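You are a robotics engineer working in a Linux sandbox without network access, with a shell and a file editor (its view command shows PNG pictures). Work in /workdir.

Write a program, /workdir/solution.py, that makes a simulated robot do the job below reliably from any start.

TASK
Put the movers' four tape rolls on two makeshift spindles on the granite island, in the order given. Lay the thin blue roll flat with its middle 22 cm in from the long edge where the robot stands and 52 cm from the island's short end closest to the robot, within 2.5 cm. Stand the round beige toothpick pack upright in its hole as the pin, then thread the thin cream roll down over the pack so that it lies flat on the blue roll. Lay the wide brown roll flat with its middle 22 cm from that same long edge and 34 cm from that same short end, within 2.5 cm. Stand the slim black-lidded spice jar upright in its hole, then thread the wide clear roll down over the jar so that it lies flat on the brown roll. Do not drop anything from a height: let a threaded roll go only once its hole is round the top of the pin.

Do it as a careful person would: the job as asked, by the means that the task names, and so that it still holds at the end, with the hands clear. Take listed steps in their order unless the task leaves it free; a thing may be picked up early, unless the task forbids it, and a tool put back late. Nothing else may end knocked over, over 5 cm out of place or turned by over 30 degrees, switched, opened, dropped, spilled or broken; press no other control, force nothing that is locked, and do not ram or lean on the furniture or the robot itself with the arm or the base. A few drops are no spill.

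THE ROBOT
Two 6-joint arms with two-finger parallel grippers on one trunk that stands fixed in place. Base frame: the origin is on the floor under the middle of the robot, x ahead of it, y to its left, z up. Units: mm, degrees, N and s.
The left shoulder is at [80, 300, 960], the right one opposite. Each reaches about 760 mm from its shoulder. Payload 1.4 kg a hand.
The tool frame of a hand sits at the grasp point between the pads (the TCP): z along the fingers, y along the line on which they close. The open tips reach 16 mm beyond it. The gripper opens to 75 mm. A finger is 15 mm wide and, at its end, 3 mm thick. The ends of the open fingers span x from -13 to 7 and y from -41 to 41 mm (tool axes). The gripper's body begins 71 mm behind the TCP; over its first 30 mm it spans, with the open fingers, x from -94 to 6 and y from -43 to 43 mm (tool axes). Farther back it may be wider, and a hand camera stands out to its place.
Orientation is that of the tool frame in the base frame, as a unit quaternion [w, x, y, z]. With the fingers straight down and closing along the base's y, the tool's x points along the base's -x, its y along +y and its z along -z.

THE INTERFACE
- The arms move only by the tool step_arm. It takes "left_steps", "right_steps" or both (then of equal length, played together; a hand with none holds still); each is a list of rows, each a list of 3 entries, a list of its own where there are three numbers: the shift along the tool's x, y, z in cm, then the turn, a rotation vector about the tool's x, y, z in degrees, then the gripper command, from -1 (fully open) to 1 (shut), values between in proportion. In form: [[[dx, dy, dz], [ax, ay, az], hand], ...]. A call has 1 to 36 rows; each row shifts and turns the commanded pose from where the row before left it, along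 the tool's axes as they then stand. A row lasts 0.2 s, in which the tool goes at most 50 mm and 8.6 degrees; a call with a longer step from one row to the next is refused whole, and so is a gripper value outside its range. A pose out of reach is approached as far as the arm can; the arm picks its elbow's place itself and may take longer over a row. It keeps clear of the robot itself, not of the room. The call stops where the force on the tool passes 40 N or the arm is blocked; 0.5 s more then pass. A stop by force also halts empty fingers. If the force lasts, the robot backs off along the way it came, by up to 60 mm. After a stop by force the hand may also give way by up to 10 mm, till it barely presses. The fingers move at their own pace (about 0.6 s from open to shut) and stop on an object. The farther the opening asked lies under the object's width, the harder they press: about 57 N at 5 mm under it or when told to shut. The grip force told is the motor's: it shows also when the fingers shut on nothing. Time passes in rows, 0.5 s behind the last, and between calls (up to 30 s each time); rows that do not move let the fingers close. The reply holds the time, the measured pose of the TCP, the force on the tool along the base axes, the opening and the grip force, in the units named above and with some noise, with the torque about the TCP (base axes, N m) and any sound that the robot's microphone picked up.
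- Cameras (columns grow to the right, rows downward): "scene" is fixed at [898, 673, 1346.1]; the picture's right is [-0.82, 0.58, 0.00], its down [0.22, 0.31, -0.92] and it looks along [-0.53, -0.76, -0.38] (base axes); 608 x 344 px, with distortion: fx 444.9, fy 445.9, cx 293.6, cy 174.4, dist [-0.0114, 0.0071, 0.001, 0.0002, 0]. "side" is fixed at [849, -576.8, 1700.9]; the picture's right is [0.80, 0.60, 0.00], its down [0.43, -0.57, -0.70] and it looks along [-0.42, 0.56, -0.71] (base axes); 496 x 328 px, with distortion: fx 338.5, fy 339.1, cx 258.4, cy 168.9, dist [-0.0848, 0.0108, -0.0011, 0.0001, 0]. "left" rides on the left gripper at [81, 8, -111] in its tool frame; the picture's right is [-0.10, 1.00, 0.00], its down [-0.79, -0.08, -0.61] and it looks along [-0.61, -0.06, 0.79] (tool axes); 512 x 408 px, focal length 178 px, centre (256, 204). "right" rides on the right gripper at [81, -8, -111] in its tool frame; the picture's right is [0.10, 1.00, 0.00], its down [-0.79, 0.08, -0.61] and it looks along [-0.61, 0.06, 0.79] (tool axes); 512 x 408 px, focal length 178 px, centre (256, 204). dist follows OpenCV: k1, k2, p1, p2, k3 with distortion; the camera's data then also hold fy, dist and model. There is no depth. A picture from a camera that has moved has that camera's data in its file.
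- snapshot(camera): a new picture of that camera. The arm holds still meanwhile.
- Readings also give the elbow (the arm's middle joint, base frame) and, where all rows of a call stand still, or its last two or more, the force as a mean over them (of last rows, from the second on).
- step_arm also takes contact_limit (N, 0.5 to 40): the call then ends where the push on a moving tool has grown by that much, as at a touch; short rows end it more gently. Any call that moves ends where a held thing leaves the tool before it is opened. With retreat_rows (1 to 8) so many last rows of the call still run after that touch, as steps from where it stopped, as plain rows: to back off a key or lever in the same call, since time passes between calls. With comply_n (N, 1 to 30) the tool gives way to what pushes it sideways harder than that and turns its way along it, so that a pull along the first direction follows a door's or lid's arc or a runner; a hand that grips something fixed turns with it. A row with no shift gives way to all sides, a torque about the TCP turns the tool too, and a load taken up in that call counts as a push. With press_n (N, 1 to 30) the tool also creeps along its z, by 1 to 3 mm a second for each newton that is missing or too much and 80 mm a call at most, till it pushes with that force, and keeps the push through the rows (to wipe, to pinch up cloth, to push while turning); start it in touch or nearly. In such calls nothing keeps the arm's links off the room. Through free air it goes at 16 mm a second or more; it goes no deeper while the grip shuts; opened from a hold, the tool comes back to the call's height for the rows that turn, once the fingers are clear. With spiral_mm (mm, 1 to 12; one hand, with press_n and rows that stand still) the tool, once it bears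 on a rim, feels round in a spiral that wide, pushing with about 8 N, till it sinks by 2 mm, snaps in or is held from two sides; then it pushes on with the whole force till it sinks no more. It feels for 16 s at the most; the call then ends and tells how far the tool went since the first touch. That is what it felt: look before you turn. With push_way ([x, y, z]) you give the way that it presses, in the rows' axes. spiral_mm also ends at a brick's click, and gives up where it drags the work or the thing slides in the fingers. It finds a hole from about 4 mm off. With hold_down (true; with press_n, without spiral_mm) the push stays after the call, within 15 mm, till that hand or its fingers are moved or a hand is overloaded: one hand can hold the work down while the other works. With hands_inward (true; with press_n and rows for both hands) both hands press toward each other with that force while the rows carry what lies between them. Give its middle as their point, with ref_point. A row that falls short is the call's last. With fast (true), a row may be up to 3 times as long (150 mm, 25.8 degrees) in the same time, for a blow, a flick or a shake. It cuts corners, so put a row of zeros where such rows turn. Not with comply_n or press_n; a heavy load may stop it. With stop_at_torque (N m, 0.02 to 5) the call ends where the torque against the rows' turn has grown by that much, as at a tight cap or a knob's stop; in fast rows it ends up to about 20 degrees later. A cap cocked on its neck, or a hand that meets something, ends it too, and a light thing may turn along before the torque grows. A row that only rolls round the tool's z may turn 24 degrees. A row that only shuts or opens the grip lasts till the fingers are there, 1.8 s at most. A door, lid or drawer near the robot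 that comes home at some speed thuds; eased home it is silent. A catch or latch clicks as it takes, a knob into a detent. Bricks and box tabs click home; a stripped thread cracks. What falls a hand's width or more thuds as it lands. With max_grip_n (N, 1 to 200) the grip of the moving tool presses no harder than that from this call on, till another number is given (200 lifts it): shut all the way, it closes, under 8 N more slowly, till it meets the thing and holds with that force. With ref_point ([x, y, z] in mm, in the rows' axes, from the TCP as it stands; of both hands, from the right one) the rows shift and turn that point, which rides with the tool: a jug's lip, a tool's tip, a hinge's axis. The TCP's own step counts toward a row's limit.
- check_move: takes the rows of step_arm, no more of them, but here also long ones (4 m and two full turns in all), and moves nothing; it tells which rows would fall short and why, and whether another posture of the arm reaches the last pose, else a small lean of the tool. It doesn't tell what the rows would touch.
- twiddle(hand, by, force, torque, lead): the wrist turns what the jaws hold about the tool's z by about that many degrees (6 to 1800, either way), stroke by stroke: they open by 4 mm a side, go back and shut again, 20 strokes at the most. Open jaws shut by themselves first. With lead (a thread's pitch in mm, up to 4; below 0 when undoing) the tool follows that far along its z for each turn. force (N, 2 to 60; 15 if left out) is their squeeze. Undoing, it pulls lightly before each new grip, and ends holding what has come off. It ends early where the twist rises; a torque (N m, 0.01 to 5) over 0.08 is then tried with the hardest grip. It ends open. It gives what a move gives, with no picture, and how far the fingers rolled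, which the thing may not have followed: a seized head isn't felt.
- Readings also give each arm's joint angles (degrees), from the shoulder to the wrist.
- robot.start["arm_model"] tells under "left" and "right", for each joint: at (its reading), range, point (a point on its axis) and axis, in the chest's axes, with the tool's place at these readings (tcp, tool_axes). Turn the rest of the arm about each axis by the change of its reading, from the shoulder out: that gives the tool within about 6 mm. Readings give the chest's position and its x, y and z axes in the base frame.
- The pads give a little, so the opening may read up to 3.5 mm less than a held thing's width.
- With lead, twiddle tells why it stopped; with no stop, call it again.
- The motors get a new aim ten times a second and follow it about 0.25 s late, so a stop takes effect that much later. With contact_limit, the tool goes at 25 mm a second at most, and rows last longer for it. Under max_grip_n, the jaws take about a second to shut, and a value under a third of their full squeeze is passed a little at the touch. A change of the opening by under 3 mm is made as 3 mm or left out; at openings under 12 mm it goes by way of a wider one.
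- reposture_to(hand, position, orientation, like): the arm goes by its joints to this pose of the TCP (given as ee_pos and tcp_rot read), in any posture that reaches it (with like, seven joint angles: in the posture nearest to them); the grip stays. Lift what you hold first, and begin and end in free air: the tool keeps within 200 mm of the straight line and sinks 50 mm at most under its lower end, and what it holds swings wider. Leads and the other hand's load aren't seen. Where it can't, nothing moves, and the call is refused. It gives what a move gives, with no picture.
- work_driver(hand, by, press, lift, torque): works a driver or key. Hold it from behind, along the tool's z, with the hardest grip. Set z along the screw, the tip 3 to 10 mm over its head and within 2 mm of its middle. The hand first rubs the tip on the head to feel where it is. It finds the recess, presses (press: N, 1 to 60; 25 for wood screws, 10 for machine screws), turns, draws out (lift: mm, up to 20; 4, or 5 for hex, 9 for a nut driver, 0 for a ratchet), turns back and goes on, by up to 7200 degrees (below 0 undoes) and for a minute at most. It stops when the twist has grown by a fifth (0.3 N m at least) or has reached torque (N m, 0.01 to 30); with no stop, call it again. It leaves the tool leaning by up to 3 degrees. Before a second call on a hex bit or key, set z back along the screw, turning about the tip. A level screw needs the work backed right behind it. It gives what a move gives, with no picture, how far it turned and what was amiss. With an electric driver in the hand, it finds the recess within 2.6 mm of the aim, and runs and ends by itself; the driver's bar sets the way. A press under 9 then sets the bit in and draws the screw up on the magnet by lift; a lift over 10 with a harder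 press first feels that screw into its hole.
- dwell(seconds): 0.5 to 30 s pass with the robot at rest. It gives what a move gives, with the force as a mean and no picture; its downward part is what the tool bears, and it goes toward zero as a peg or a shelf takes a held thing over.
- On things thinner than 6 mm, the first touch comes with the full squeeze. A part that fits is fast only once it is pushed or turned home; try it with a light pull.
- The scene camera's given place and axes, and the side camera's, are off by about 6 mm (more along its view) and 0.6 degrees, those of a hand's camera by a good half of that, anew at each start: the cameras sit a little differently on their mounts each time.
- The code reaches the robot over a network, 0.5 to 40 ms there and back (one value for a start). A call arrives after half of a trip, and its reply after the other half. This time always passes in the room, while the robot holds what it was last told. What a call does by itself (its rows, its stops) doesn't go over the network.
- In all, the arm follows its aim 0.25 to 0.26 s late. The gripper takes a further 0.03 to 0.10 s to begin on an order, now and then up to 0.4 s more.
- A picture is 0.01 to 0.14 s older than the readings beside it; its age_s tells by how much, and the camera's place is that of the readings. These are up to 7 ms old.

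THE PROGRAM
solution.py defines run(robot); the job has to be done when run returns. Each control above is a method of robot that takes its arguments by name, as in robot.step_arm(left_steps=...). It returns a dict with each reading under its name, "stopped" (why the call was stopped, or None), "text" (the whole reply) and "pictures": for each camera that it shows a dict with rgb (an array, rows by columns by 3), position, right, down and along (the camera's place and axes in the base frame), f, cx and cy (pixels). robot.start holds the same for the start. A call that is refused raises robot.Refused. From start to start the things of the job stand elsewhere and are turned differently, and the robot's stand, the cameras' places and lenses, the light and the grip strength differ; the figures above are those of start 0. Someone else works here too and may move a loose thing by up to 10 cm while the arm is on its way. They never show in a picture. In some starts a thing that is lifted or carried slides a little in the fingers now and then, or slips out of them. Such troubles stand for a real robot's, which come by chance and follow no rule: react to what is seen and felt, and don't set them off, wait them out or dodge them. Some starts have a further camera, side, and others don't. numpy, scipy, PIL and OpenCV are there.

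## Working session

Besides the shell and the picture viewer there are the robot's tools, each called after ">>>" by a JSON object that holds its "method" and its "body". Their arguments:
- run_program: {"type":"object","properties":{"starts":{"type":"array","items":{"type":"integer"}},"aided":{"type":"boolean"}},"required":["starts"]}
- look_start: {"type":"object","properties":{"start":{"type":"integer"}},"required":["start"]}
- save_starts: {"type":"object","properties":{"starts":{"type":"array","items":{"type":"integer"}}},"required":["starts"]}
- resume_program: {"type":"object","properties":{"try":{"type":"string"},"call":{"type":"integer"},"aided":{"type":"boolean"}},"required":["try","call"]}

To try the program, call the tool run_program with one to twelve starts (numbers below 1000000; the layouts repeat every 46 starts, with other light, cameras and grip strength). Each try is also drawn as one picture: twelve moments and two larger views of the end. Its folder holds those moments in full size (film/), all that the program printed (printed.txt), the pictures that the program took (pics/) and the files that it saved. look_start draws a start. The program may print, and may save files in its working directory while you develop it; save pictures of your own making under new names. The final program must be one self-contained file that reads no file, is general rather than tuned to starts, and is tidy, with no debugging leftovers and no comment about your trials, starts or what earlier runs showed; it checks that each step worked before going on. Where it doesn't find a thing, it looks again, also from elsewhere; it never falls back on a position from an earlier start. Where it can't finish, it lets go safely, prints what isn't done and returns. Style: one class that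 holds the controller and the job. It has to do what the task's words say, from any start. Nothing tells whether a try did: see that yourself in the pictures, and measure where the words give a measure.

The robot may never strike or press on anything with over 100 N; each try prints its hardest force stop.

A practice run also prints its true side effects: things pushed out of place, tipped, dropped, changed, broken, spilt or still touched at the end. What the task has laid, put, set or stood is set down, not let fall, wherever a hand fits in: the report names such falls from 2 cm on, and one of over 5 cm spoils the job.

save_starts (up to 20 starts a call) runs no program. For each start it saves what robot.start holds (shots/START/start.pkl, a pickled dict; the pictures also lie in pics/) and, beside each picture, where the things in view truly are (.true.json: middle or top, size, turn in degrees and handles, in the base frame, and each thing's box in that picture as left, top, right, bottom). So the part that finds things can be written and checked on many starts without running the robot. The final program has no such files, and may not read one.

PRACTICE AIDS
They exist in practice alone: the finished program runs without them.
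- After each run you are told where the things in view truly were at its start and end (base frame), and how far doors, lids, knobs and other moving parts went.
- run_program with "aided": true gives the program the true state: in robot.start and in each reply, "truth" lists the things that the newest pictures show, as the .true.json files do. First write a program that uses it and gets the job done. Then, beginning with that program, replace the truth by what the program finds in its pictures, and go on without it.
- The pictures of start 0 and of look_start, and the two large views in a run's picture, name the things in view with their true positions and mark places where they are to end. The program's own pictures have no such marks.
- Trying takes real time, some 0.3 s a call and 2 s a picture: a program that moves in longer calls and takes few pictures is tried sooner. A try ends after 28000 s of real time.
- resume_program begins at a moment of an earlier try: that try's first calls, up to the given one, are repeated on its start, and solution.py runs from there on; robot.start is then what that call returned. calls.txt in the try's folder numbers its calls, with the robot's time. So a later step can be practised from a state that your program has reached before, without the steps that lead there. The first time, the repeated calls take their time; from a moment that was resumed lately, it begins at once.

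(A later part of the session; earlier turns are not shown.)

```bash
cd /workdir; awk '/PICK jar left cost 42/,/PICK jar right/' runs/043_start84/notes.txt | cut -c1-230; awk '$1>=243 && $1<=283' runs/043_start84/moves.txt | cut -c1-170
```

```text
PICK jar left cost 42 tilt 82 off [ 0.   0.  91.9] at [718.2   9.3 915.8] to [606.7  87.1 914. ] body aside False t=251.1 call 243
  #42 look left pick:1130 H[-0.5  8.2 -9.3 -0.9  2.7  1.3] jar[-4.4  3.6  1.7]t0 | jar:0.52/0.69 pack- brown- clear- cream- blue-
  steer 8 miss[-0.4  0.5 -3.2] ang 0.4 lag[ 2.3 -1.7  4.2] F[-3.7, 2.1, -1.9] w75.0
  #43 look left pick:1136 H[ -1.    5.2 -14.6  -0.9   0.9   1.7] jar[-3.2  3.6  1.7]t0 | cream:0.34/0.47 jar:0.48/0.61 brown:0.23/0.18! pack- blue- clear- brown?:0.31/0.12
  steer 5 miss[-6.   2.8  0.3] ang 0.5 lag[ 1.5  0.6 -8.3] F[-13.0, 8.1, -1.6] w75.0
  #44 look left close_in:1110 H[ -5.1   6.1 -14.1  -0.9   1.    1.6] jar[-3.1  3.7  1.7]t0 | jar:0.43/0.59 brown- cream- clear- blue- pack-
  steer 1 miss[-10.2   4.    0.5] ang 0.3 lag[ 1.9  1.2 -8.4] F[-10.5, 6.2, -1.7] w75.0
  #45 look left close_in:1110 H[ -4.9   5.5 -14.2  -0.9   1.1   1.5] jar[-3.   3.7  1.7]t0 | jar:0.44/0.62 brown- cream- clear- blue- pack-
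  steer 1 miss[-9.5  4.5  1. ] ang 0.6 lag[ 2.2  0.7 -9.5] F[-9.3, 5.1, -0.8] w75.0
  #46 look left close_in:1110 H[ -5.7   5.8 -14.2  -0.9   1.1   1.4] jar[-3.   3.7  1.7]t0 | jar:0.45/0.60 brown- cream- clear- blue- pack-
  steer 5 miss[-13.7   6.4   0.1] ang 1.5 lag[ 0.1  0.6 10.3] F[-8.4, 5.0, -2.2] w75.0
  #47 look left close_in:1110 H[ -5.8   6.1 -15.4  -0.9   1.1   1.4] jar[-3.   3.6  1.7]t0 | jar:0.46/0.62 brown- cream- clear- blue- pack-
  #48 look left close_in:1117 H[ -8.2   7.2 -15.   -0.9   1.2   1.4] jar[-3.   3.6  1.7]t0 | jar:0.48/0.56 brown- clear- cream- blue- pack-
Setback: the fingers do not get round the jar
  steer 3 miss[-24.6  11.7   1.3] ang 0.6 lag[-1.8  0.6  7. ] F[7.4, -4.2, 1.0] w75.0
PICK jar right cost 54 tilt 86 off [ 0.   0.  92.6] at [720.7   8.2 916.1] to [606.7  87.1 914. ] body aside False t=288.1 call 283
244 254.1 left aim [ 611.3   -7.6 1096.9] at [ 609.1   -3.9 1100. ] [39.5, 36.7, 0.0, 67.9, -7.3, 135.2, 5.8] [-6.7, 4.5, -2.4] 75.0
245 254.9 left aim [ 611.3   -7.6 1096.9] at [ 609.1   -3.9 1100.1] [39.5, 36.7, 0.0, 67.9, -7.3, 135.2, 5.8] [-5.5, 4.2, -1.3] 75.0
247 256.7 left aim [ 664.7   -6.1 1044.2] at [ 661.4   -3.  1047. ] [35.8, 48.6, 0.0, 59.4, -10.7, 130.9, 5.8] [-5.6, 2.9, 0.3] 75.0
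248 257.6 left aim [ 666.3   -7.6 1036.9] at [ 662.9   -4.4 1043.1] [35.8, 49.3, 0.0, 59.2, -11.4, 130.9, 5.8] [-4.4, 3.0, -0.2] 75.0
249 258.8 left aim [ 668.    -9.3 1027.1] at [ 665.2   -6.8 1035.6] [35.8, 50.3, 0.0, 59.2, -12.8, 130.9, 5.8] [-4.1, 3.1, 0.1] 75.0
250 259.7 left aim [ 667.5   -8.6 1023.5] at [ 665.6   -6.9 1035.1] [35.8, 50.4, 0.0, 59.7, -13.8, 130.9, 5.8] [-0.2, -0.5, 1.5] 75.0
251 260.7 left aim [ 666.5   -7.8 1020.4] at [ 664.8   -6.5 1028.9] [35.8, 50.4, 0.0, 60.7, -14.4, 130.9, 5.8] [1.5, -0.1, 2.2] 75.0
252 261.6 left aim [ 666.4   -7.4 1022.2] at [ 665.1   -5.7 1027.4] [35.8, 50.4, 0.0, 60.9, -14.4, 130.9, 5.8] [-5.0, 2.5, 0.2] 75.0
253 262.6 left aim [ 666.    -7.8 1024.9] at [ 664.4   -6.4 1028. ] [35.8, 50.4, 0.0, 60.9, -14.4, 130.9, 5.8] [1.1, -0.9, 0.8] 75.0
254 263.5 left aim [ 666.2   -7.5 1028.4] at [ 664.3   -6.3 1027.9] [35.8, 50.4, 0.0, 60.9, -14.3, 130.9, 5.8] [-0.2, -0.7, -1.0] 75.0
255 264.5 left aim [ 666.6   -7.3 1033.2] at [ 664.3   -5.6 1029. ] [35.8, 50.3, 0.0, 60.3, -13.3, 130.9, 5.8] [-3.7, 2.1, -1.9] 75.0
256 265.2 left aim [ 666.6   -7.3 1033.2] at [ 664.3   -5.6 1029.1] [35.8, 50.3, 0.0, 60.3, -13.3, 130.9, 5.8] [-4.0, 2.1, -1.8] 75.0
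258 266.8 left aim [ 677.9   -5.6 1031.9] at [ 673.9   -4.6 1040.3] [35.0, 52.1, 0.0, 54.6, -9.4, 130.1, 6.8] [-7.2, 5.4, -1.5] 75.0
259 267.9 left aim [ 691.1   -3.2 1021.8] at [ 686.9   -3.  1029. ] [34.1, 56.1, 0.0, 48.6, -6.0, 129.1, 7.2] [-7.1, 4.9, -1.4] 75.0
260 269.1 left aim [ 702.6   -0.7 1018.8] at [ 699.6   -0.8 1027.5] [33.2, 59.8, 0.0, 42.1, -3.6, 128.1, 7.2] [-9.6, 5.2, -1.6] 75.0
261 270.2 left aim [ 712.7    1.3 1015.9] at [ 710.     1.2 1024.2] [32.5, 63.6, 0.0, 35.5, -0.8, 127.4, 7.2] [-12.2, 8.1, -1.6] 75.0
262 271.1 left aim [ 716.6    6.3 1014.6] at [ 715.1    5.7 1022.9] [31.7, 64.4, 0.0, 34.0, 0.0, 126.4, 7.2] [-13.0, 8.1, -1.6] 75.0
263 271.9 left aim [ 716.6    6.3 1014.6] at [ 714.9    5.6 1022.5] [31.7, 64.4, 0.0, 34.0, 0.2, 126.3, 7.1] [-7.9, 4.0, -1.2] 75.0
265 273.1 left aim [ 717.3    7.3 1014.2] at [ 715.4    6.1 1022.6] [31.7, 64.5, 0.0, 33.7, 0.4, 126.2, 7.1] [-10.5, 6.2, -1.7] 75.0
266 273.9 left aim [ 717.3    7.3 1014.2] at [ 715.4    6.1 1022.7] [31.6, 64.5, 0.0, 33.7, 0.4, 126.2, 7.1] [-9.1, 4.6, -0.8] 75.0
268 275.0 left aim [ 718.3    8.  1013.7] at [ 716.1    7.3 1023.2] [31.5, 64.7, 0.0, 33.4, 0.5, 126.0, 7.1] [-9.3, 5.1, -0.8] 75.0
269 275.8 left aim [ 718.3    8.  1013.7] at [ 716.1    7.3 1023.3] [31.5, 64.7, 0.0, 33.4, 0.5, 126.0, 7.1] [-8.0, 3.7, -1.3] 75.0
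271 276.9 left aim [ 717.7    8.  1012.6] at [ 716.2    7.2 1016.9] [31.5, 65.0, 0.0, 33.8, 0.4, 126.1, 7.1] [4.1, -3.7, 1.1] 75.0
272 277.9 left aim [ 717.     8.2 1016.3] at [ 715.8    7.3 1016.1] [31.5, 64.9, 0.0, 34.0, 0.5, 126.1, 7.1] [-3.3, 1.6, -0.2] 75.0
273 278.8 left aim [ 715.7    8.6 1022.7] at [ 714.6    7.7 1015. ] [31.5, 64.8, 0.0, 34.0, 1.3, 126.1, 7.1] [-4.3, 2.8, -2.1] 75.0
274 279.8 left aim [ 712.9    9.9 1030.3] at [ 713.8    8.5 1020. ] [31.5, 64.2, 0.0, 34.1, 1.6, 126.1, 7.1] [4.8, -4.4, 0.3] 75.0
275 280.7 left aim [ 712.8    9.5 1032.6] at [ 712.7    8.9 1022.3] [31.6, 64.0, 0.0, 33.7, 2.5, 126.1, 7.1] [-8.4, 5.0, -2.2] 75.0
276 281.5 left aim [ 712.8    9.5 1032.6] at [ 712.8    8.9 1023.2] [31.6, 63.9, 0.0, 33.6, 2.5, 126.1, 7.1] [-1.9, 0.8, -1.6] 75.0
278 283.0 left aim [ 721.1   12.7 1032.6] at [ 718.4   11.8 1035.3] [31.0, 66.4, 0.0, 26.8, 5.9, 125.6, 7.1] [-8.8, 5.0, -1.9] 75.0
279 283.8 left aim [ 721.1   12.7 1032.6] at [ 718.4   11.8 1035.5] [31.0, 66.4, 0.0, 26.8, 5.9, 125.6, 7.1] [-7.8, 4.5, -1.7] 75.0
281 285.4 left aim [ 710.1   17.5 1050.4] at [ 709.6   16.4 1044.2] [31.1, 61.6, 0.0, 33.3, 5.1, 125.6, 7.1] [7.7, -5.0, 2.3] 75.0
282 286.7 left aim [ 701.5   20.5 1074.7] at [ 703.1   19.  1064.3] [31.2, 59.1, 0.0, 33.6, 7.2, 125.6, 7.1] [7.9, -4.7, 1.1] 75.0
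283 288.1 left aim [ 692.    24.1 1097.3] at [ 693.8   23.5 1090.3] [31.3, 55.7, 0.0, 34.2, 9.7, 125.7, 7.1] [7.4, -4.2, 1.0] 75.0
```

```bash
cd /workdir; ls runs/043_start84 | head -20; ls runs/037_* -d | head -3; du -sh runs; df -h /workdir | tail -1; awk 'length>120' dev/core.py | wc -l; python -m pyflakes dev/core.py 2>&1 | head; cat runs/043_start84/printed.txt | tail -5
```

```text
calls.txt
film
film.png
log.pkl
moves.txt
notes.txt
pics
printed.txt
solution.py
runs/037_start34
runs/037_start35
runs/037_start36
7.7G	runs
/dev/vda        252G   11G   71G  13% /
0
python3.13: No module named pyflakes
PICK jar left cost 161 t
Setback: the fingers do not get round the jar
Both spindles are done.
VERDICT mask(1,-1,12) mask(0,2,36) toot(1,-2,33) pack(4,-3,24) pack(7,-3,72) papr(5,-1,50)
```

>>> {"method": "run_program", "body": {"starts": [322,325,329,331,334,337,339,342,345,348,351,354]}}

```text
start 322: the program ran to its end; ended at 282 s after 289 calls; force stops 0; side effects: none; picture: runs/044_start322/film.png
truly, at the start (base frame, mm): masking tape roll middle [392.0, -105.0, 926.0], turned -57.0 degrees; near corner of the island top [490.0, 50.0, 914.0], turned -90.0 degrees; toothpick pack middle [685.0, -110.0, 947.0], turned -90.0 degrees; masking tape roll middle [606.0, -233.0, 926.0], turned 87.0 degrees; packing tape roll middle [398.0, 236.0, 938.0], turned 177.0 degrees; paprika jar middle [640.0, 101.0, 964.0], turned -4.0 degrees; packing tape roll middle [597.0, 298.0, 938.0], turned -87.0 degrees; cutlery top drawer middle [549.0, 140.0, 769.0], slid to 0.0 (shut 0.0, open 430.0); toddler drawer middle [547.0, -560.0, 768.0], slid to 0.0 (shut 0.0, open 430.0); drinking glass middle [670.0, -450.0, 969.0], turned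 -90.0 degrees
truly, at the end (base frame, mm): masking tape roll middle [551.0, -39.0, 926.0], turned -60.0 degrees; near corner of the island top [490.0, 50.0, 914.0], turned -90.0 degrees; toothpick pack middle [554.0, -42.0, 947.0], turned -79.0 degrees; masking tape roll middle [552.0, -38.0, 950.0], turned 107.0 degrees; packing tape roll middle [553.0, 138.0, 938.0], turned 173.0 degrees; paprika jar middle [554.0, 138.0, 964.0], turned -4.0 degrees; packing tape roll middle [555.0, 135.0, 986.0], turned -108.0 degrees; drinking glass middle [670.0, -450.0, 969.0], turned -90.0 degrees; drinking glass middle [680.0, -550.0, 969.0], turned -90.0 degrees; toddler drawer middle [547.0, -560.0, 768.0], slid to 0.0 (shut 0.0, open 430.0)
truly, parts that move: cutlery top drawer slides from 0 (shut) to 430 (open) mm: 0 at the start, 0 to 0 on the way, 0 at the end; toddler drawer slides from 0 (shut) to 430 (open) mm: 0 at the start, 0 to 0 on the way, 0 at the end; wipes tub lid turns from 0 (shut) to 110 (open) degrees: -0 at the start, -0 to -0 on the way, -0 at the end
Both spindles are done.
VERDICT

start 325: the program ran to its end; ended at 306 s after 321 calls; force stops 0; side effects: none; picture: runs/044_start325/film.png
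truly, at the start (base frame, mm): masking tape roll middle [409.0, -261.0, 926.0], turned -2.0 degrees; near corner of the island top [490.0, -150.0, 914.0], turned -90.0 degrees; toothpick pack middle [650.0, -244.0, 947.0], turned -90.0 degrees; masking tape roll middle [448.0, -385.0, 926.0], turned 78.0 degrees; packing tape roll middle [516.0, 31.0, 938.0], turned -117.0 degrees; paprika jar middle [685.0, 56.0, 964.0], turned -96.0 degrees; packing tape roll middle [570.0, 186.0, 938.0], turned -90.0 degrees
truly, at the end (base frame, mm): masking tape roll middle [554.0, -243.0, 926.0], turned 3.0 degrees; near corner of the island top [490.0, -150.0, 914.0], turned -90.0 degrees; toothpick pack middle [550.0, -247.0, 947.0], turned -90.0 degrees; masking tape roll middle [550.0, -242.0, 950.0], turned 104.0 degrees; packing tape roll middle [549.0, -72.0, 938.0], turned -119.0 degrees; paprika jar middle [548.0, -69.0, 964.0], turned -122.0 degrees; packing tape roll middle [545.0, -71.0, 986.0], turned -136.0 degrees; drinking glass middle [670.0, -650.0, 969.0], turned -90.0 degrees
truly, parts that move: cutlery top drawer slides from 0 (shut) to 430 (open) mm: 0 at the start, 0 to 0 on the way, 0 at the end; cutlery second drawer slides from 0 (shut) to 430 (open) mm: 0 at the start, 0 to 0 on the way, 0 at the end
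Both spindles are done.
VERDICT

start 329: the program ran to its end; ended at 510 s after 508 calls; force stops 0; side effects: none; picture: runs/044_start329/film.png
truly, at the start (base frame, mm): masking tape roll middle [502.0, -157.0, 926.0], turned 6.0 degrees; near corner of the island top [540.0, 0.0, 914.0], turned -90.0 degrees; toothpick pack middle [700.0, -116.0, 947.0], turned -90.0 degrees; masking tape roll middle [614.0, -304.0, 926.0], turned -146.0 degrees; packing tape roll middle [598.0, 192.0, 938.0], turned -91.0 degrees; paprika jar middle [829.0, 267.0, 964.0], turned -116.0 degrees; packing tape roll middle [620.0, 314.0, 938.0], turned -90.0 degrees; cutlery top drawer middle [599.0, 90.0, 769.0], slid to 0.0 (shut 0.0, open 430.0); toddler drawer middle [597.0, -610.0, 768.0], slid to 0.0 (shut 0.0, open 430.0)
truly, at the end (base frame, mm): masking tape roll middle [604.0, -95.0, 926.0], turned 8.0 degrees; near corner of the island top [540.0, 0.0, 914.0], turned -90.0 degrees; toothpick pack middle [605.0, -97.0, 947.0], turned -87.0 degrees; masking tape roll middle [606.0, -95.0, 950.0], turned -123.0 degrees; packing tape roll middle [600.0, 86.0, 938.0], turned -89.0 degrees; paprika jar middle [600.0, 85.0, 964.0], turned -139.0 degrees; packing tape roll middle [600.0, 81.0, 986.0], turned -116.0 degrees; drinking glass middle [720.0, -500.0, 969.0], turned -90.0 degrees
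truly, parts that move: cutlery top drawer slides from 0 (shut) to 430 (open) mm: 0 at the start, 0 to 0 on the way, 0 at the end; toddler drawer slides from 0 (shut) to 430 (open) mm: 0 at the start, 0 to 0 on the way, 0 at the end; cutlery second drawer slides from 0 (shut) to 430 (open) mm: 0 at the start, 0 to 0 on the way, 0 at the end; wipes tub lid turns from 0 (shut) to 110 (open) degrees: -0 at the start, -0 to -0 on the way, -0 at the end
PICK clear left cost 221
  REPLY 191 {'stopped': None, 'clock': 192.5, 'left hand out of reach, approached as far as the arm can': "row 1 (row 1: the arm can't take that pose from this posture; short by 0.0 mm and 3.0 degrees)"}
PICK clear left cost 192
PICK clear left cost 32 
  REPLY 496 {'stopped': None, 'clock': 497.4, 'left hand out of reach, approached as far as the arm can': "row 1 (row 1: the arm can't take that pose from this posture; short by 0.0 mm and 4.0 degrees)"}
Both spindles are done.
VERDICT

start 331: the program ran to its end; ended at 293 s after 299 calls; force stops 0; side effects: none; picture: runs/044_start331/film.png
truly, at the start (base frame, mm): masking tape roll middle [482.0, -131.0, 926.0], turned -97.0 degrees; near corner of the island top [490.0, 50.0, 914.0], turned -90.0 degrees; toothpick pack middle [650.0, -149.0, 947.0], turned -90.0 degrees; masking tape roll middle [570.0, -259.0, 926.0], turned -90.0 degrees; packing tape roll middle [477.0, 138.0, 938.0], turned 178.0 degrees; paprika jar middle [659.0, 136.0, 964.0], turned -138.0 degrees; packing tape roll middle [561.0, 335.0, 938.0], turned -91.0 degrees; cutlery top drawer middle [549.0, 140.0, 769.0], slid to 0.0 (shut 0.0, open 430.0); toddler drawer middle [547.0, -560.0, 768.0], slid to 0.0 (shut 0.0, open 430.0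); drinking glass middle [670.0, -450.0, 969.0], turned -90.0 degrees
truly, at the end (base frame, mm): masking tape roll middle [551.0, -44.0, 926.0], turned -88.0 degrees; near corner of the island top [490.0, 50.0, 914.0], turned -90.0 degrees; toothpick pack middle [554.0, -46.0, 947.0], turned -77.0 degrees; masking tape roll middle [552.0, -41.0, 950.0], turned -65.0 degrees; packing tape roll middle [556.0, 138.0, 938.0], turned -173.0 degrees; paprika jar middle [553.0, 137.0, 964.0], turned -120.0 degrees; packing tape roll middle [553.0, 132.0, 986.0], turned -115.0 degrees; drinking glass middle [670.0, -450.0, 969.0], turned -90.0 degrees; drinking glass middle [680.0, -550.0, 969.0], turned -90.0 degrees; toddler drawer middle [547.0, -560.0, 768.0], slid to 0.0 (shut 0.0, open 430.0)
truly, parts that move: cutlery top drawer slides from 0 (shut) to 430 (open) mm: 0 at the start, 0 to 0 on the way, 0 at the end; toddler drawer slides from 0 (shut) to 430 (open) mm: 0 at the start, 0 to 0 on the way, 0 at the end; cutlery second drawer slides from 0 (shut) to 430 (open) mm: 0 at the start, 0 to 0 on the way, 0 at the end; wipes tub lid turns from 0 (shut) to 110 (open) degrees: -0 at the start, -0 to -0 on the way, -0 at the end
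  REPLY 289 {'stopped': None, 'clock': 282.8, 'left hand out of reach, approached as far as the arm can': "row 1 (row 1: the arm can't take that pose from this posture; short by 0.0 mm and 3.0 degrees)"}
Both spindles are done.
VERDICT

start 334: the program ran to its end; ended at 299 s after 312 calls; force stops 0; side effects: none; picture: runs/044_start334/film.png
truly, at the start (base frame, mm): masking tape roll middle [425.0, -220.0, 926.0], turned 2.0 degrees; near corner of the island top [540.0, -100.0, 914.0], turned -90.0 degrees; toothpick pack middle [700.0, -195.0, 947.0], turned -90.0 degrees; masking tape roll middle [588.0, -403.0, 926.0], turned 23.0 degrees; packing tape roll middle [469.0, 183.0, 938.0], turned -91.0 degrees; paprika jar middle [731.0, 68.0, 964.0], turned -178.0 degrees; packing tape roll middle [620.0, 235.0, 938.0], turned -90.0 degrees; cutlery top drawer middle [599.0, -10.0, 769.0], slid to 0.0 (shut 0.0, open 430.0)
truly, at the end (base frame, mm): masking tape roll middle [602.0, -194.0, 926.0], turned -4.0 degrees; near corner of the island top [540.0, -100.0, 914.0], turned -90.0 degrees; toothpick pack middle [603.0, -196.0, 947.0], turned -106.0 degrees; masking tape roll middle [601.0, -196.0, 950.0], turned 45.0 degrees; packing tape roll middle [600.0, -16.0, 938.0], turned -113.0 degrees; paprika jar middle [600.0, -19.0, 964.0], turned 172.0 degrees; packing tape roll middle [595.0, -19.0, 986.0], turned -135.0 degrees
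truly, parts that move: cutlery top drawer slides from 0 (shut) to 430 (open) mm: 0 at the start, 0 to 0 on the way, 0 at the end; toddler drawer slides from 0 (shut) to 430 (open) mm: 0 at the start, 0 to 0 on the way, 0 at the end; cutlery second drawer slides from 0 (shut) to 430 (open) mm: 0 at the start, 0 to 0 on the way, 0 at the end
Both spindles are done.
VERDICT

start 337: the program ran to its end; ended at 530 s after 522 calls; force stops 0; side effects: none; picture: runs/044_start337/film.png
truly, at the start (base frame, mm): masking tape roll middle [424.0, -304.0, 926.0], turned -177.0 degrees; near corner of the island top [540.0, -200.0, 914.0], turned -90.0 degrees; toothpick pack middle [700.0, -299.0, 947.0], turned -90.0 degrees; masking tape roll middle [582.0, -420.0, 926.0], turned 114.0 degrees; packing tape roll middle [447.0, 59.0, 938.0], turned -141.0 degrees; paprika jar middle [808.0, 113.0, 964.0], turned 86.0 degrees; packing tape roll middle [620.0, 131.0, 938.0], turned -90.0 degrees
truly, at the end (base frame, mm): masking tape roll middle [604.0, -295.0, 926.0], turned -172.0 degrees; near corner of the island top [540.0, -200.0, 914.0], turned -90.0 degrees; toothpick pack middle [609.0, -296.0, 947.0], turned -89.0 degrees; masking tape roll middle [607.0, -294.0, 950.0], turned 88.0 degrees; packing tape roll middle [607.0, -117.0, 938.0], turned -168.0 degrees; paprika jar middle [612.0, -129.0, 964.0], turned 65.0 degrees; packing tape roll middle [610.0, -127.0, 986.0], turned -120.0 degrees
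truly, parts that move: cutlery top drawer slides from 0 (shut) to 430 (open) mm: 0 at the start, 0 to 0 on the way, 0 at the end; cutlery second drawer slides from 0 (shut) to 430 (open) mm: 0 at the start, 0 to 0 on the way, 0 at the end; toddler drawer slides from 0 (shut) to 430 (open) mm: 0 at the start, 0 to 0 on the way, 0 at the end
PICK clear left cost 219
PICK clear left cost 194
PICK clear right cost 31
Both spindles are done.
VERDICT

start 339: the program ran to its end; ended at 362 s after 362 calls; force stops 0; side effects: none; picture: runs/044_start339/film.png
truly, at the start (base frame, mm): masking tape roll middle [461.0, -135.0, 926.0], turned -74.0 degrees; near corner of the island top [540.0, 0.0, 914.0], turned -90.0 degrees; toothpick pack middle [736.0, -160.0, 947.0], turned -90.0 degrees; masking tape roll middle [601.0, -283.0, 926.0], turned -174.0 degrees; packing tape roll middle [535.0, 116.0, 938.0], turned -61.0 degrees; paprika jar middle [811.0, 259.0, 964.0], turned -90.0 degrees; packing tape roll middle [659.0, 269.0, 938.0], turned 166.0 degrees; cutlery top drawer middle [599.0, 90.0, 769.0], slid to 0.0 (shut 0.0, open 430.0); toddler drawer middle [597.0, -610.0, 768.0], slid to 0.0 (shut 0.0, open 430.0)
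truly, at the end (base frame, mm): masking tape roll middle [602.0, -93.0, 926.0], turned -75.0 degrees; near corner of the island top [540.0, 0.0, 914.0], turned -90.0 degrees; toothpick pack middle [605.0, -96.0, 947.0], turned -81.0 degrees; masking tape roll middle [603.0, -93.0, 950.0], turned -155.0 degrees; packing tape roll middle [602.0, 87.0, 938.0], turned -59.0 degrees; paprika jar middle [602.0, 88.0, 964.0], turned -107.0 degrees; packing tape roll middle [602.0, 91.0, 986.0], turned 158.0 degrees; drinking glass middle [720.0, -500.0, 969.0], turned -90.0 degrees
truly, parts that move: cutlery top drawer slides from 0 (shut) to 430 (open) mm: 0 at the start, 0 to 0 on the way, 0 at the end; toddler drawer slides from 0 (shut) to 430 (open) mm: 0 at the start, 0 to 0 on the way, 0 at the end; cutlery second drawer slides from 0 (shut) to 430 (open) mm: 0 at the start, 0 to 0 on the way, 0 at the end; wipes tub lid turns from 0 (shut) to 110 (open) degrees: -0 at the start, -0 to -0 on the way, -0 at the end
PICK clear left cost 75 
Both spindles are done.
VERDICT

start 342: the program ran to its end; ended at 325 s after 328 calls; force stops 0; side effects: none; picture: runs/044_start342/film.png
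truly, at the start (base frame, mm): masking tape roll middle [441.0, -70.0, 926.0], turned -178.0 degrees; near corner of the island top [540.0, 100.0, 914.0], turned -90.0 degrees; toothpick pack middle [700.0, -89.0, 947.0], turned -90.0 degrees; masking tape roll middle [577.0, -173.0, 926.0], turned -99.0 degrees; packing tape roll middle [455.0, 178.0, 938.0], turned -107.0 degrees; paprika jar middle [742.0, 152.0, 964.0], turned -105.0 degrees; packing tape roll middle [517.0, 334.0, 938.0], turned -87.0 degrees; cutlery top drawer middle [599.0, 190.0, 769.0], slid to 0.0 (shut 0.0, open 430.0); toddler drawer middle [597.0, -510.0, 768.0], slid to 0.0 (shut 0.0, open 430.0); drinking glass middle [720.0, -400.0, 969.0], turned -90.0 degrees
truly, at the end (base frame, mm): masking tape roll middle [604.0, 8.0, 926.0], turned 180.0 degrees; near corner of the island top [540.0, 100.0, 914.0], turned -90.0 degrees; toothpick pack middle [610.0, 7.0, 947.0], turned -94.0 degrees; masking tape roll middle [607.0, 10.0, 950.0], turned -72.0 degrees; packing tape roll middle [603.0, 186.0, 938.0], turned -102.0 degrees; paprika jar middle [604.0, 183.0, 964.0], turned -74.0 degrees; packing tape roll middle [603.0, 179.0, 986.0], turned -103.0 degrees; drinking glass middle [720.0, -400.0, 969.0], turned -90.0 degrees; toddler drawer middle [597.0, -510.0, 768.0], slid to 0.0 (shut 0.0, open 430.0); drinking glass middle [730.0, -500.0, 969.0], turned -90.0 degrees
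truly, parts that move: cutlery top drawer slides from 0 (shut) to 430 (open) mm: 0 at the start, 0 to 0 on the way, 0 at the end; toddler drawer slides from 0 (shut) to 430 (open) mm: 0 at the start, 0 to 0 on the way, 0 at the end; cutlery second drawer slides from 0 (shut) to 430 (open) mm: 0 at the start, 0 to 0 on the way, 0 at the end; wipes tub lid turns from 0 (shut) to 110 (open) degrees: -0 at the start, -0 to -0 on the way, -0 at the end
Setback: the pack is not where it was
Both spindles are done.
VERDICT

start 345: the program ran to its end; ended at 354 s after 356 calls; force stops 0; side effects: none; picture: runs/044_start345/film.png
truly, at the start (base frame, mm): masking tape roll middle [456.0, -428.0, 926.0], turned 102.0 degrees; near corner of the island top [490.0, -250.0, 914.0], turned -90.0 degrees; toothpick pack middle [679.0, -410.0, 947.0], turned -90.0 degrees; masking tape roll middle [591.0, -536.0, 926.0], turned 87.0 degrees; packing tape roll middle [400.0, 10.0, 938.0], turned -21.0 degrees; paprika jar middle [762.0, 23.0, 964.0], turned 42.0 degrees; packing tape roll middle [607.0, 59.0, 938.0], turned 138.0 degrees
truly, at the end (base frame, mm): masking tape roll middle [553.0, -342.0, 926.0], turned 118.0 degrees; near corner of the island top [490.0, -250.0, 914.0], turned -90.0 degrees; toothpick pack middle [554.0, -342.0, 947.0], turned -96.0 degrees; masking tape roll middle [555.0, -340.0, 950.0], turned 108.0 degrees; packing tape roll middle [554.0, -167.0, 938.0], turned -62.0 degrees; paprika jar middle [556.0, -172.0, 964.0], turned 21.0 degrees; packing tape roll middle [554.0, -170.0, 986.0], turned 112.0 degrees
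truly, parts that move: cutlery top drawer slides from 0 (shut) to 430 (open) mm: 0 at the start, 0 to 0 on the way, 0 at the end; cutlery second drawer slides from 0 (shut) to 430 (open) mm: 0 at the start, 0 to 0 on the way, 0 at the end; wipes tub lid turns from 0 (shut) to 110 (open) degrees: -0 at the start, -0 to -0 on the way, -0 at the end; toddler drawer slides from 0 (shut) to 430 (open) mm: 0 at the start, 0 to 0 on the way, 0 at the end
PICK clear left cost 83 
Both spindles are done.
VERDICT

start 348: the program ran to its end; ended at 318 s after 323 calls; force stops 0; side effects: none; picture: runs/044_start348/film.png
truly, at the start (base frame, mm): masking tape roll middle [471.0, -140.0, 926.0], turned 100.0 degrees; near corner of the island top [490.0, 50.0, 914.0], turned -90.0 degrees; toothpick pack middle [706.0, -110.0, 947.0], turned -90.0 degrees; masking tape roll middle [626.0, -220.0, 926.0], turned -90.0 degrees; packing tape roll middle [471.0, 141.0, 938.0], turned -171.0 degrees; paprika jar middle [668.0, 206.0, 964.0], turned 53.0 degrees; packing tape roll middle [545.0, 291.0, 938.0], turned 22.0 degrees; cutlery top drawer middle [549.0, 140.0, 769.0], slid to 0.0 (shut 0.0, open 430.0); toddler drawer middle [547.0, -560.0, 768.0], slid to 0.0 (shut 0.0, open 430.0); drinking glass middle [670.0, -450.0, 969.0], turned -90.0 degrees
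truly, at the end (base frame, mm): masking tape roll middle [552.0, -41.0, 926.0], turned 107.0 degrees; near corner of the island top [490.0, 50.0, 914.0], turned -90.0 degrees; toothpick pack middle [557.0, -44.0, 947.0], turned -69.0 degrees; masking tape roll middle [553.0, -41.0, 950.0], turned -70.0 degrees; packing tape roll middle [553.0, 138.0, 938.0], turned -164.0 degrees; paprika jar middle [553.0, 137.0, 964.0], turned 44.0 degrees; packing tape roll middle [552.0, 134.0, 986.0], turned -15.0 degrees; drinking glass middle [670.0, -450.0, 969.0], turned -90.0 degrees; drinking glass middle [680.0, -550.0, 969.0], turned -90.0 degrees; toddler drawer middle [547.0, -560.0, 768.0], slid to 0.0 (shut 0.0, open 430.0)
truly, parts that move: cutlery top drawer slides from 0 (shut) to 430 (open) mm: 0 at the start, 0 to 0 on the way, 0 at the end; toddler drawer slides from 0 (shut) to 430 (open) mm: 0 at the start, 0 to 0 on the way, 0 at the end; cutlery second drawer slides from 0 (shut) to 430 (open) mm: 0 at the start, 0 to 0 on the way, 0 at the end; wipes tub lid turns from 0 (shut) to 110 (open) degrees: -0 at the start, -0 to -0 on the way, -0 at the end
Setback: the clear is not where it was
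Both spindles are done.
VERDICT

start 351: the program ran to its end; ended at 299 s after 305 calls; force stops 0; side effects: none; picture: runs/044_start351/film.png
truly, at the start (base frame, mm): masking tape roll middle [387.0, -132.0, 926.0], turned -50.0 degrees; near corner of the island top [490.0, 50.0, 914.0], turned -90.0 degrees; toothpick pack middle [650.0, -160.0, 947.0], turned -90.0 degrees; masking tape roll middle [542.0, -241.0, 926.0], turned 14.0 degrees; packing tape roll middle [412.0, 160.0, 938.0], turned -12.0 degrees; paprika jar middle [671.0, 181.0, 964.0], turned -22.0 degrees; packing tape roll middle [536.0, 324.0, 938.0], turned 42.0 degrees; cutlery top drawer middle [549.0, 140.0, 769.0], slid to 0.0 (shut 0.0, open 430.0); toddler drawer middle [547.0, -560.0, 768.0], slid to 0.0 (shut 0.0, open 430.0); drinking glass middle [670.0, -450.0, 969.0], turned -90.0 degrees
truly, at the end (base frame, mm): masking tape roll middle [551.0, -44.0, 926.0], turned -44.0 degrees; near corner of the island top [490.0, 50.0, 914.0], turned -90.0 degrees; toothpick pack middle [554.0, -46.0, 947.0], turned -76.0 degrees; masking tape roll middle [552.0, -44.0, 950.0], turned 34.0 degrees; packing tape roll middle [553.0, 138.0, 938.0], turned -5.0 degrees; paprika jar middle [549.0, 138.0, 964.0], turned -30.0 degrees; packing tape roll middle [549.0, 133.0, 986.0], turned 8.0 degrees; drinking glass middle [670.0, -450.0, 969.0], turned -90.0 degrees; drinking glass middle [680.0, -550.0, 969.0], turned -90.0 degrees; toddler drawer middle [547.0, -560.0, 768.0], slid to 0.0 (shut 0.0, open 430.0)
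truly, parts that move: cutlery top drawer slides from 0 (shut) to 430 (open) mm: 0 at the start, 0 to 0 on the way, 0 at the end; toddler drawer slides from 0 (shut) to 430 (open) mm: 0 at the start, 0 to 0 on the way, 0 at the end; cutlery second drawer slides from 0 (shut) to 430 (open) mm: 0 at the start, 0 to 0 on the way, 0 at the end; wipes tub lid turns from 0 (shut) to 110 (open) degrees: -0 at the start, -0 to -0 on the way, -0 at the end
Setback: the clear is not where it was
Both spindles are done.
VERDICT

start 354: the program ran to its end; ended at 287 s after 305 calls; force stops 0; side effects: none; picture: runs/044_start354/film.png
truly, at the start (base frame, mm): masking tape roll middle [471.0, -52.0, 926.0], turned -18.0 degrees; near corner of the island top [490.0, 50.0, 914.0], turned -90.0 degrees; toothpick pack middle [689.0, -110.0, 947.0], turned -90.0 degrees; masking tape roll middle [543.0, -226.0, 926.0], turned -96.0 degrees; packing tape roll middle [459.0, 297.0, 938.0], turned 89.0 degrees; paprika jar middle [658.0, 151.0, 964.0], turned -102.0 degrees; packing tape roll middle [605.0, 334.0, 938.0], turned 175.0 degrees; cutlery top drawer middle [549.0, 140.0, 769.0], slid to 0.0 (shut 0.0, open 430.0); toddler drawer middle [547.0, -560.0, 768.0], slid to 0.0 (shut 0.0, open 430.0); drinking glass middle [670.0, -450.0, 969.0], turned -90.0 degrees
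truly, at the end (base frame, mm): masking tape roll middle [554.0, -44.0, 926.0], turned -28.0 degrees; near corner of the island top [490.0, 50.0, 914.0], turned -90.0 degrees; toothpick pack middle [555.0, -44.0, 947.0], turned -69.0 degrees; masking tape roll middle [554.0, -42.0, 950.0], turned -74.0 degrees; packing tape roll middle [551.0, 139.0, 938.0], turned 54.0 degrees; paprika jar middle [549.0, 138.0, 964.0], turned -107.0 degrees; packing tape roll middle [551.0, 135.0, 986.0], turned 151.0 degrees; drinking glass middle [670.0, -450.0, 969.0], turned -90.0 degrees; drinking glass middle [680.0, -550.0, 969.0], turned -90.0 degrees; toddler drawer middle [547.0, -560.0, 768.0], slid to 0.0 (shut 0.0, open 430.0)
truly, parts that move: cutlery top drawer slides from 0 (shut) to 430 (open) mm: 0 at the start, 0 to 0 on the way, 0 at the end; toddler drawer slides from 0 (shut) to 430 (open) mm: 0 at the start, 0 to 0 on the way, 0 at the end; wipes tub lid turns from 0 (shut) to 110 (open) degrees: -0 at the start, -0 to -0 on the way, -0 at the end; cutlery second drawer slides from 0 (shut) to 430 (open) mm: 0 at the start, 0 to 0 on the way, 0 at the end
Both spindles are done.
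VERDICT
```

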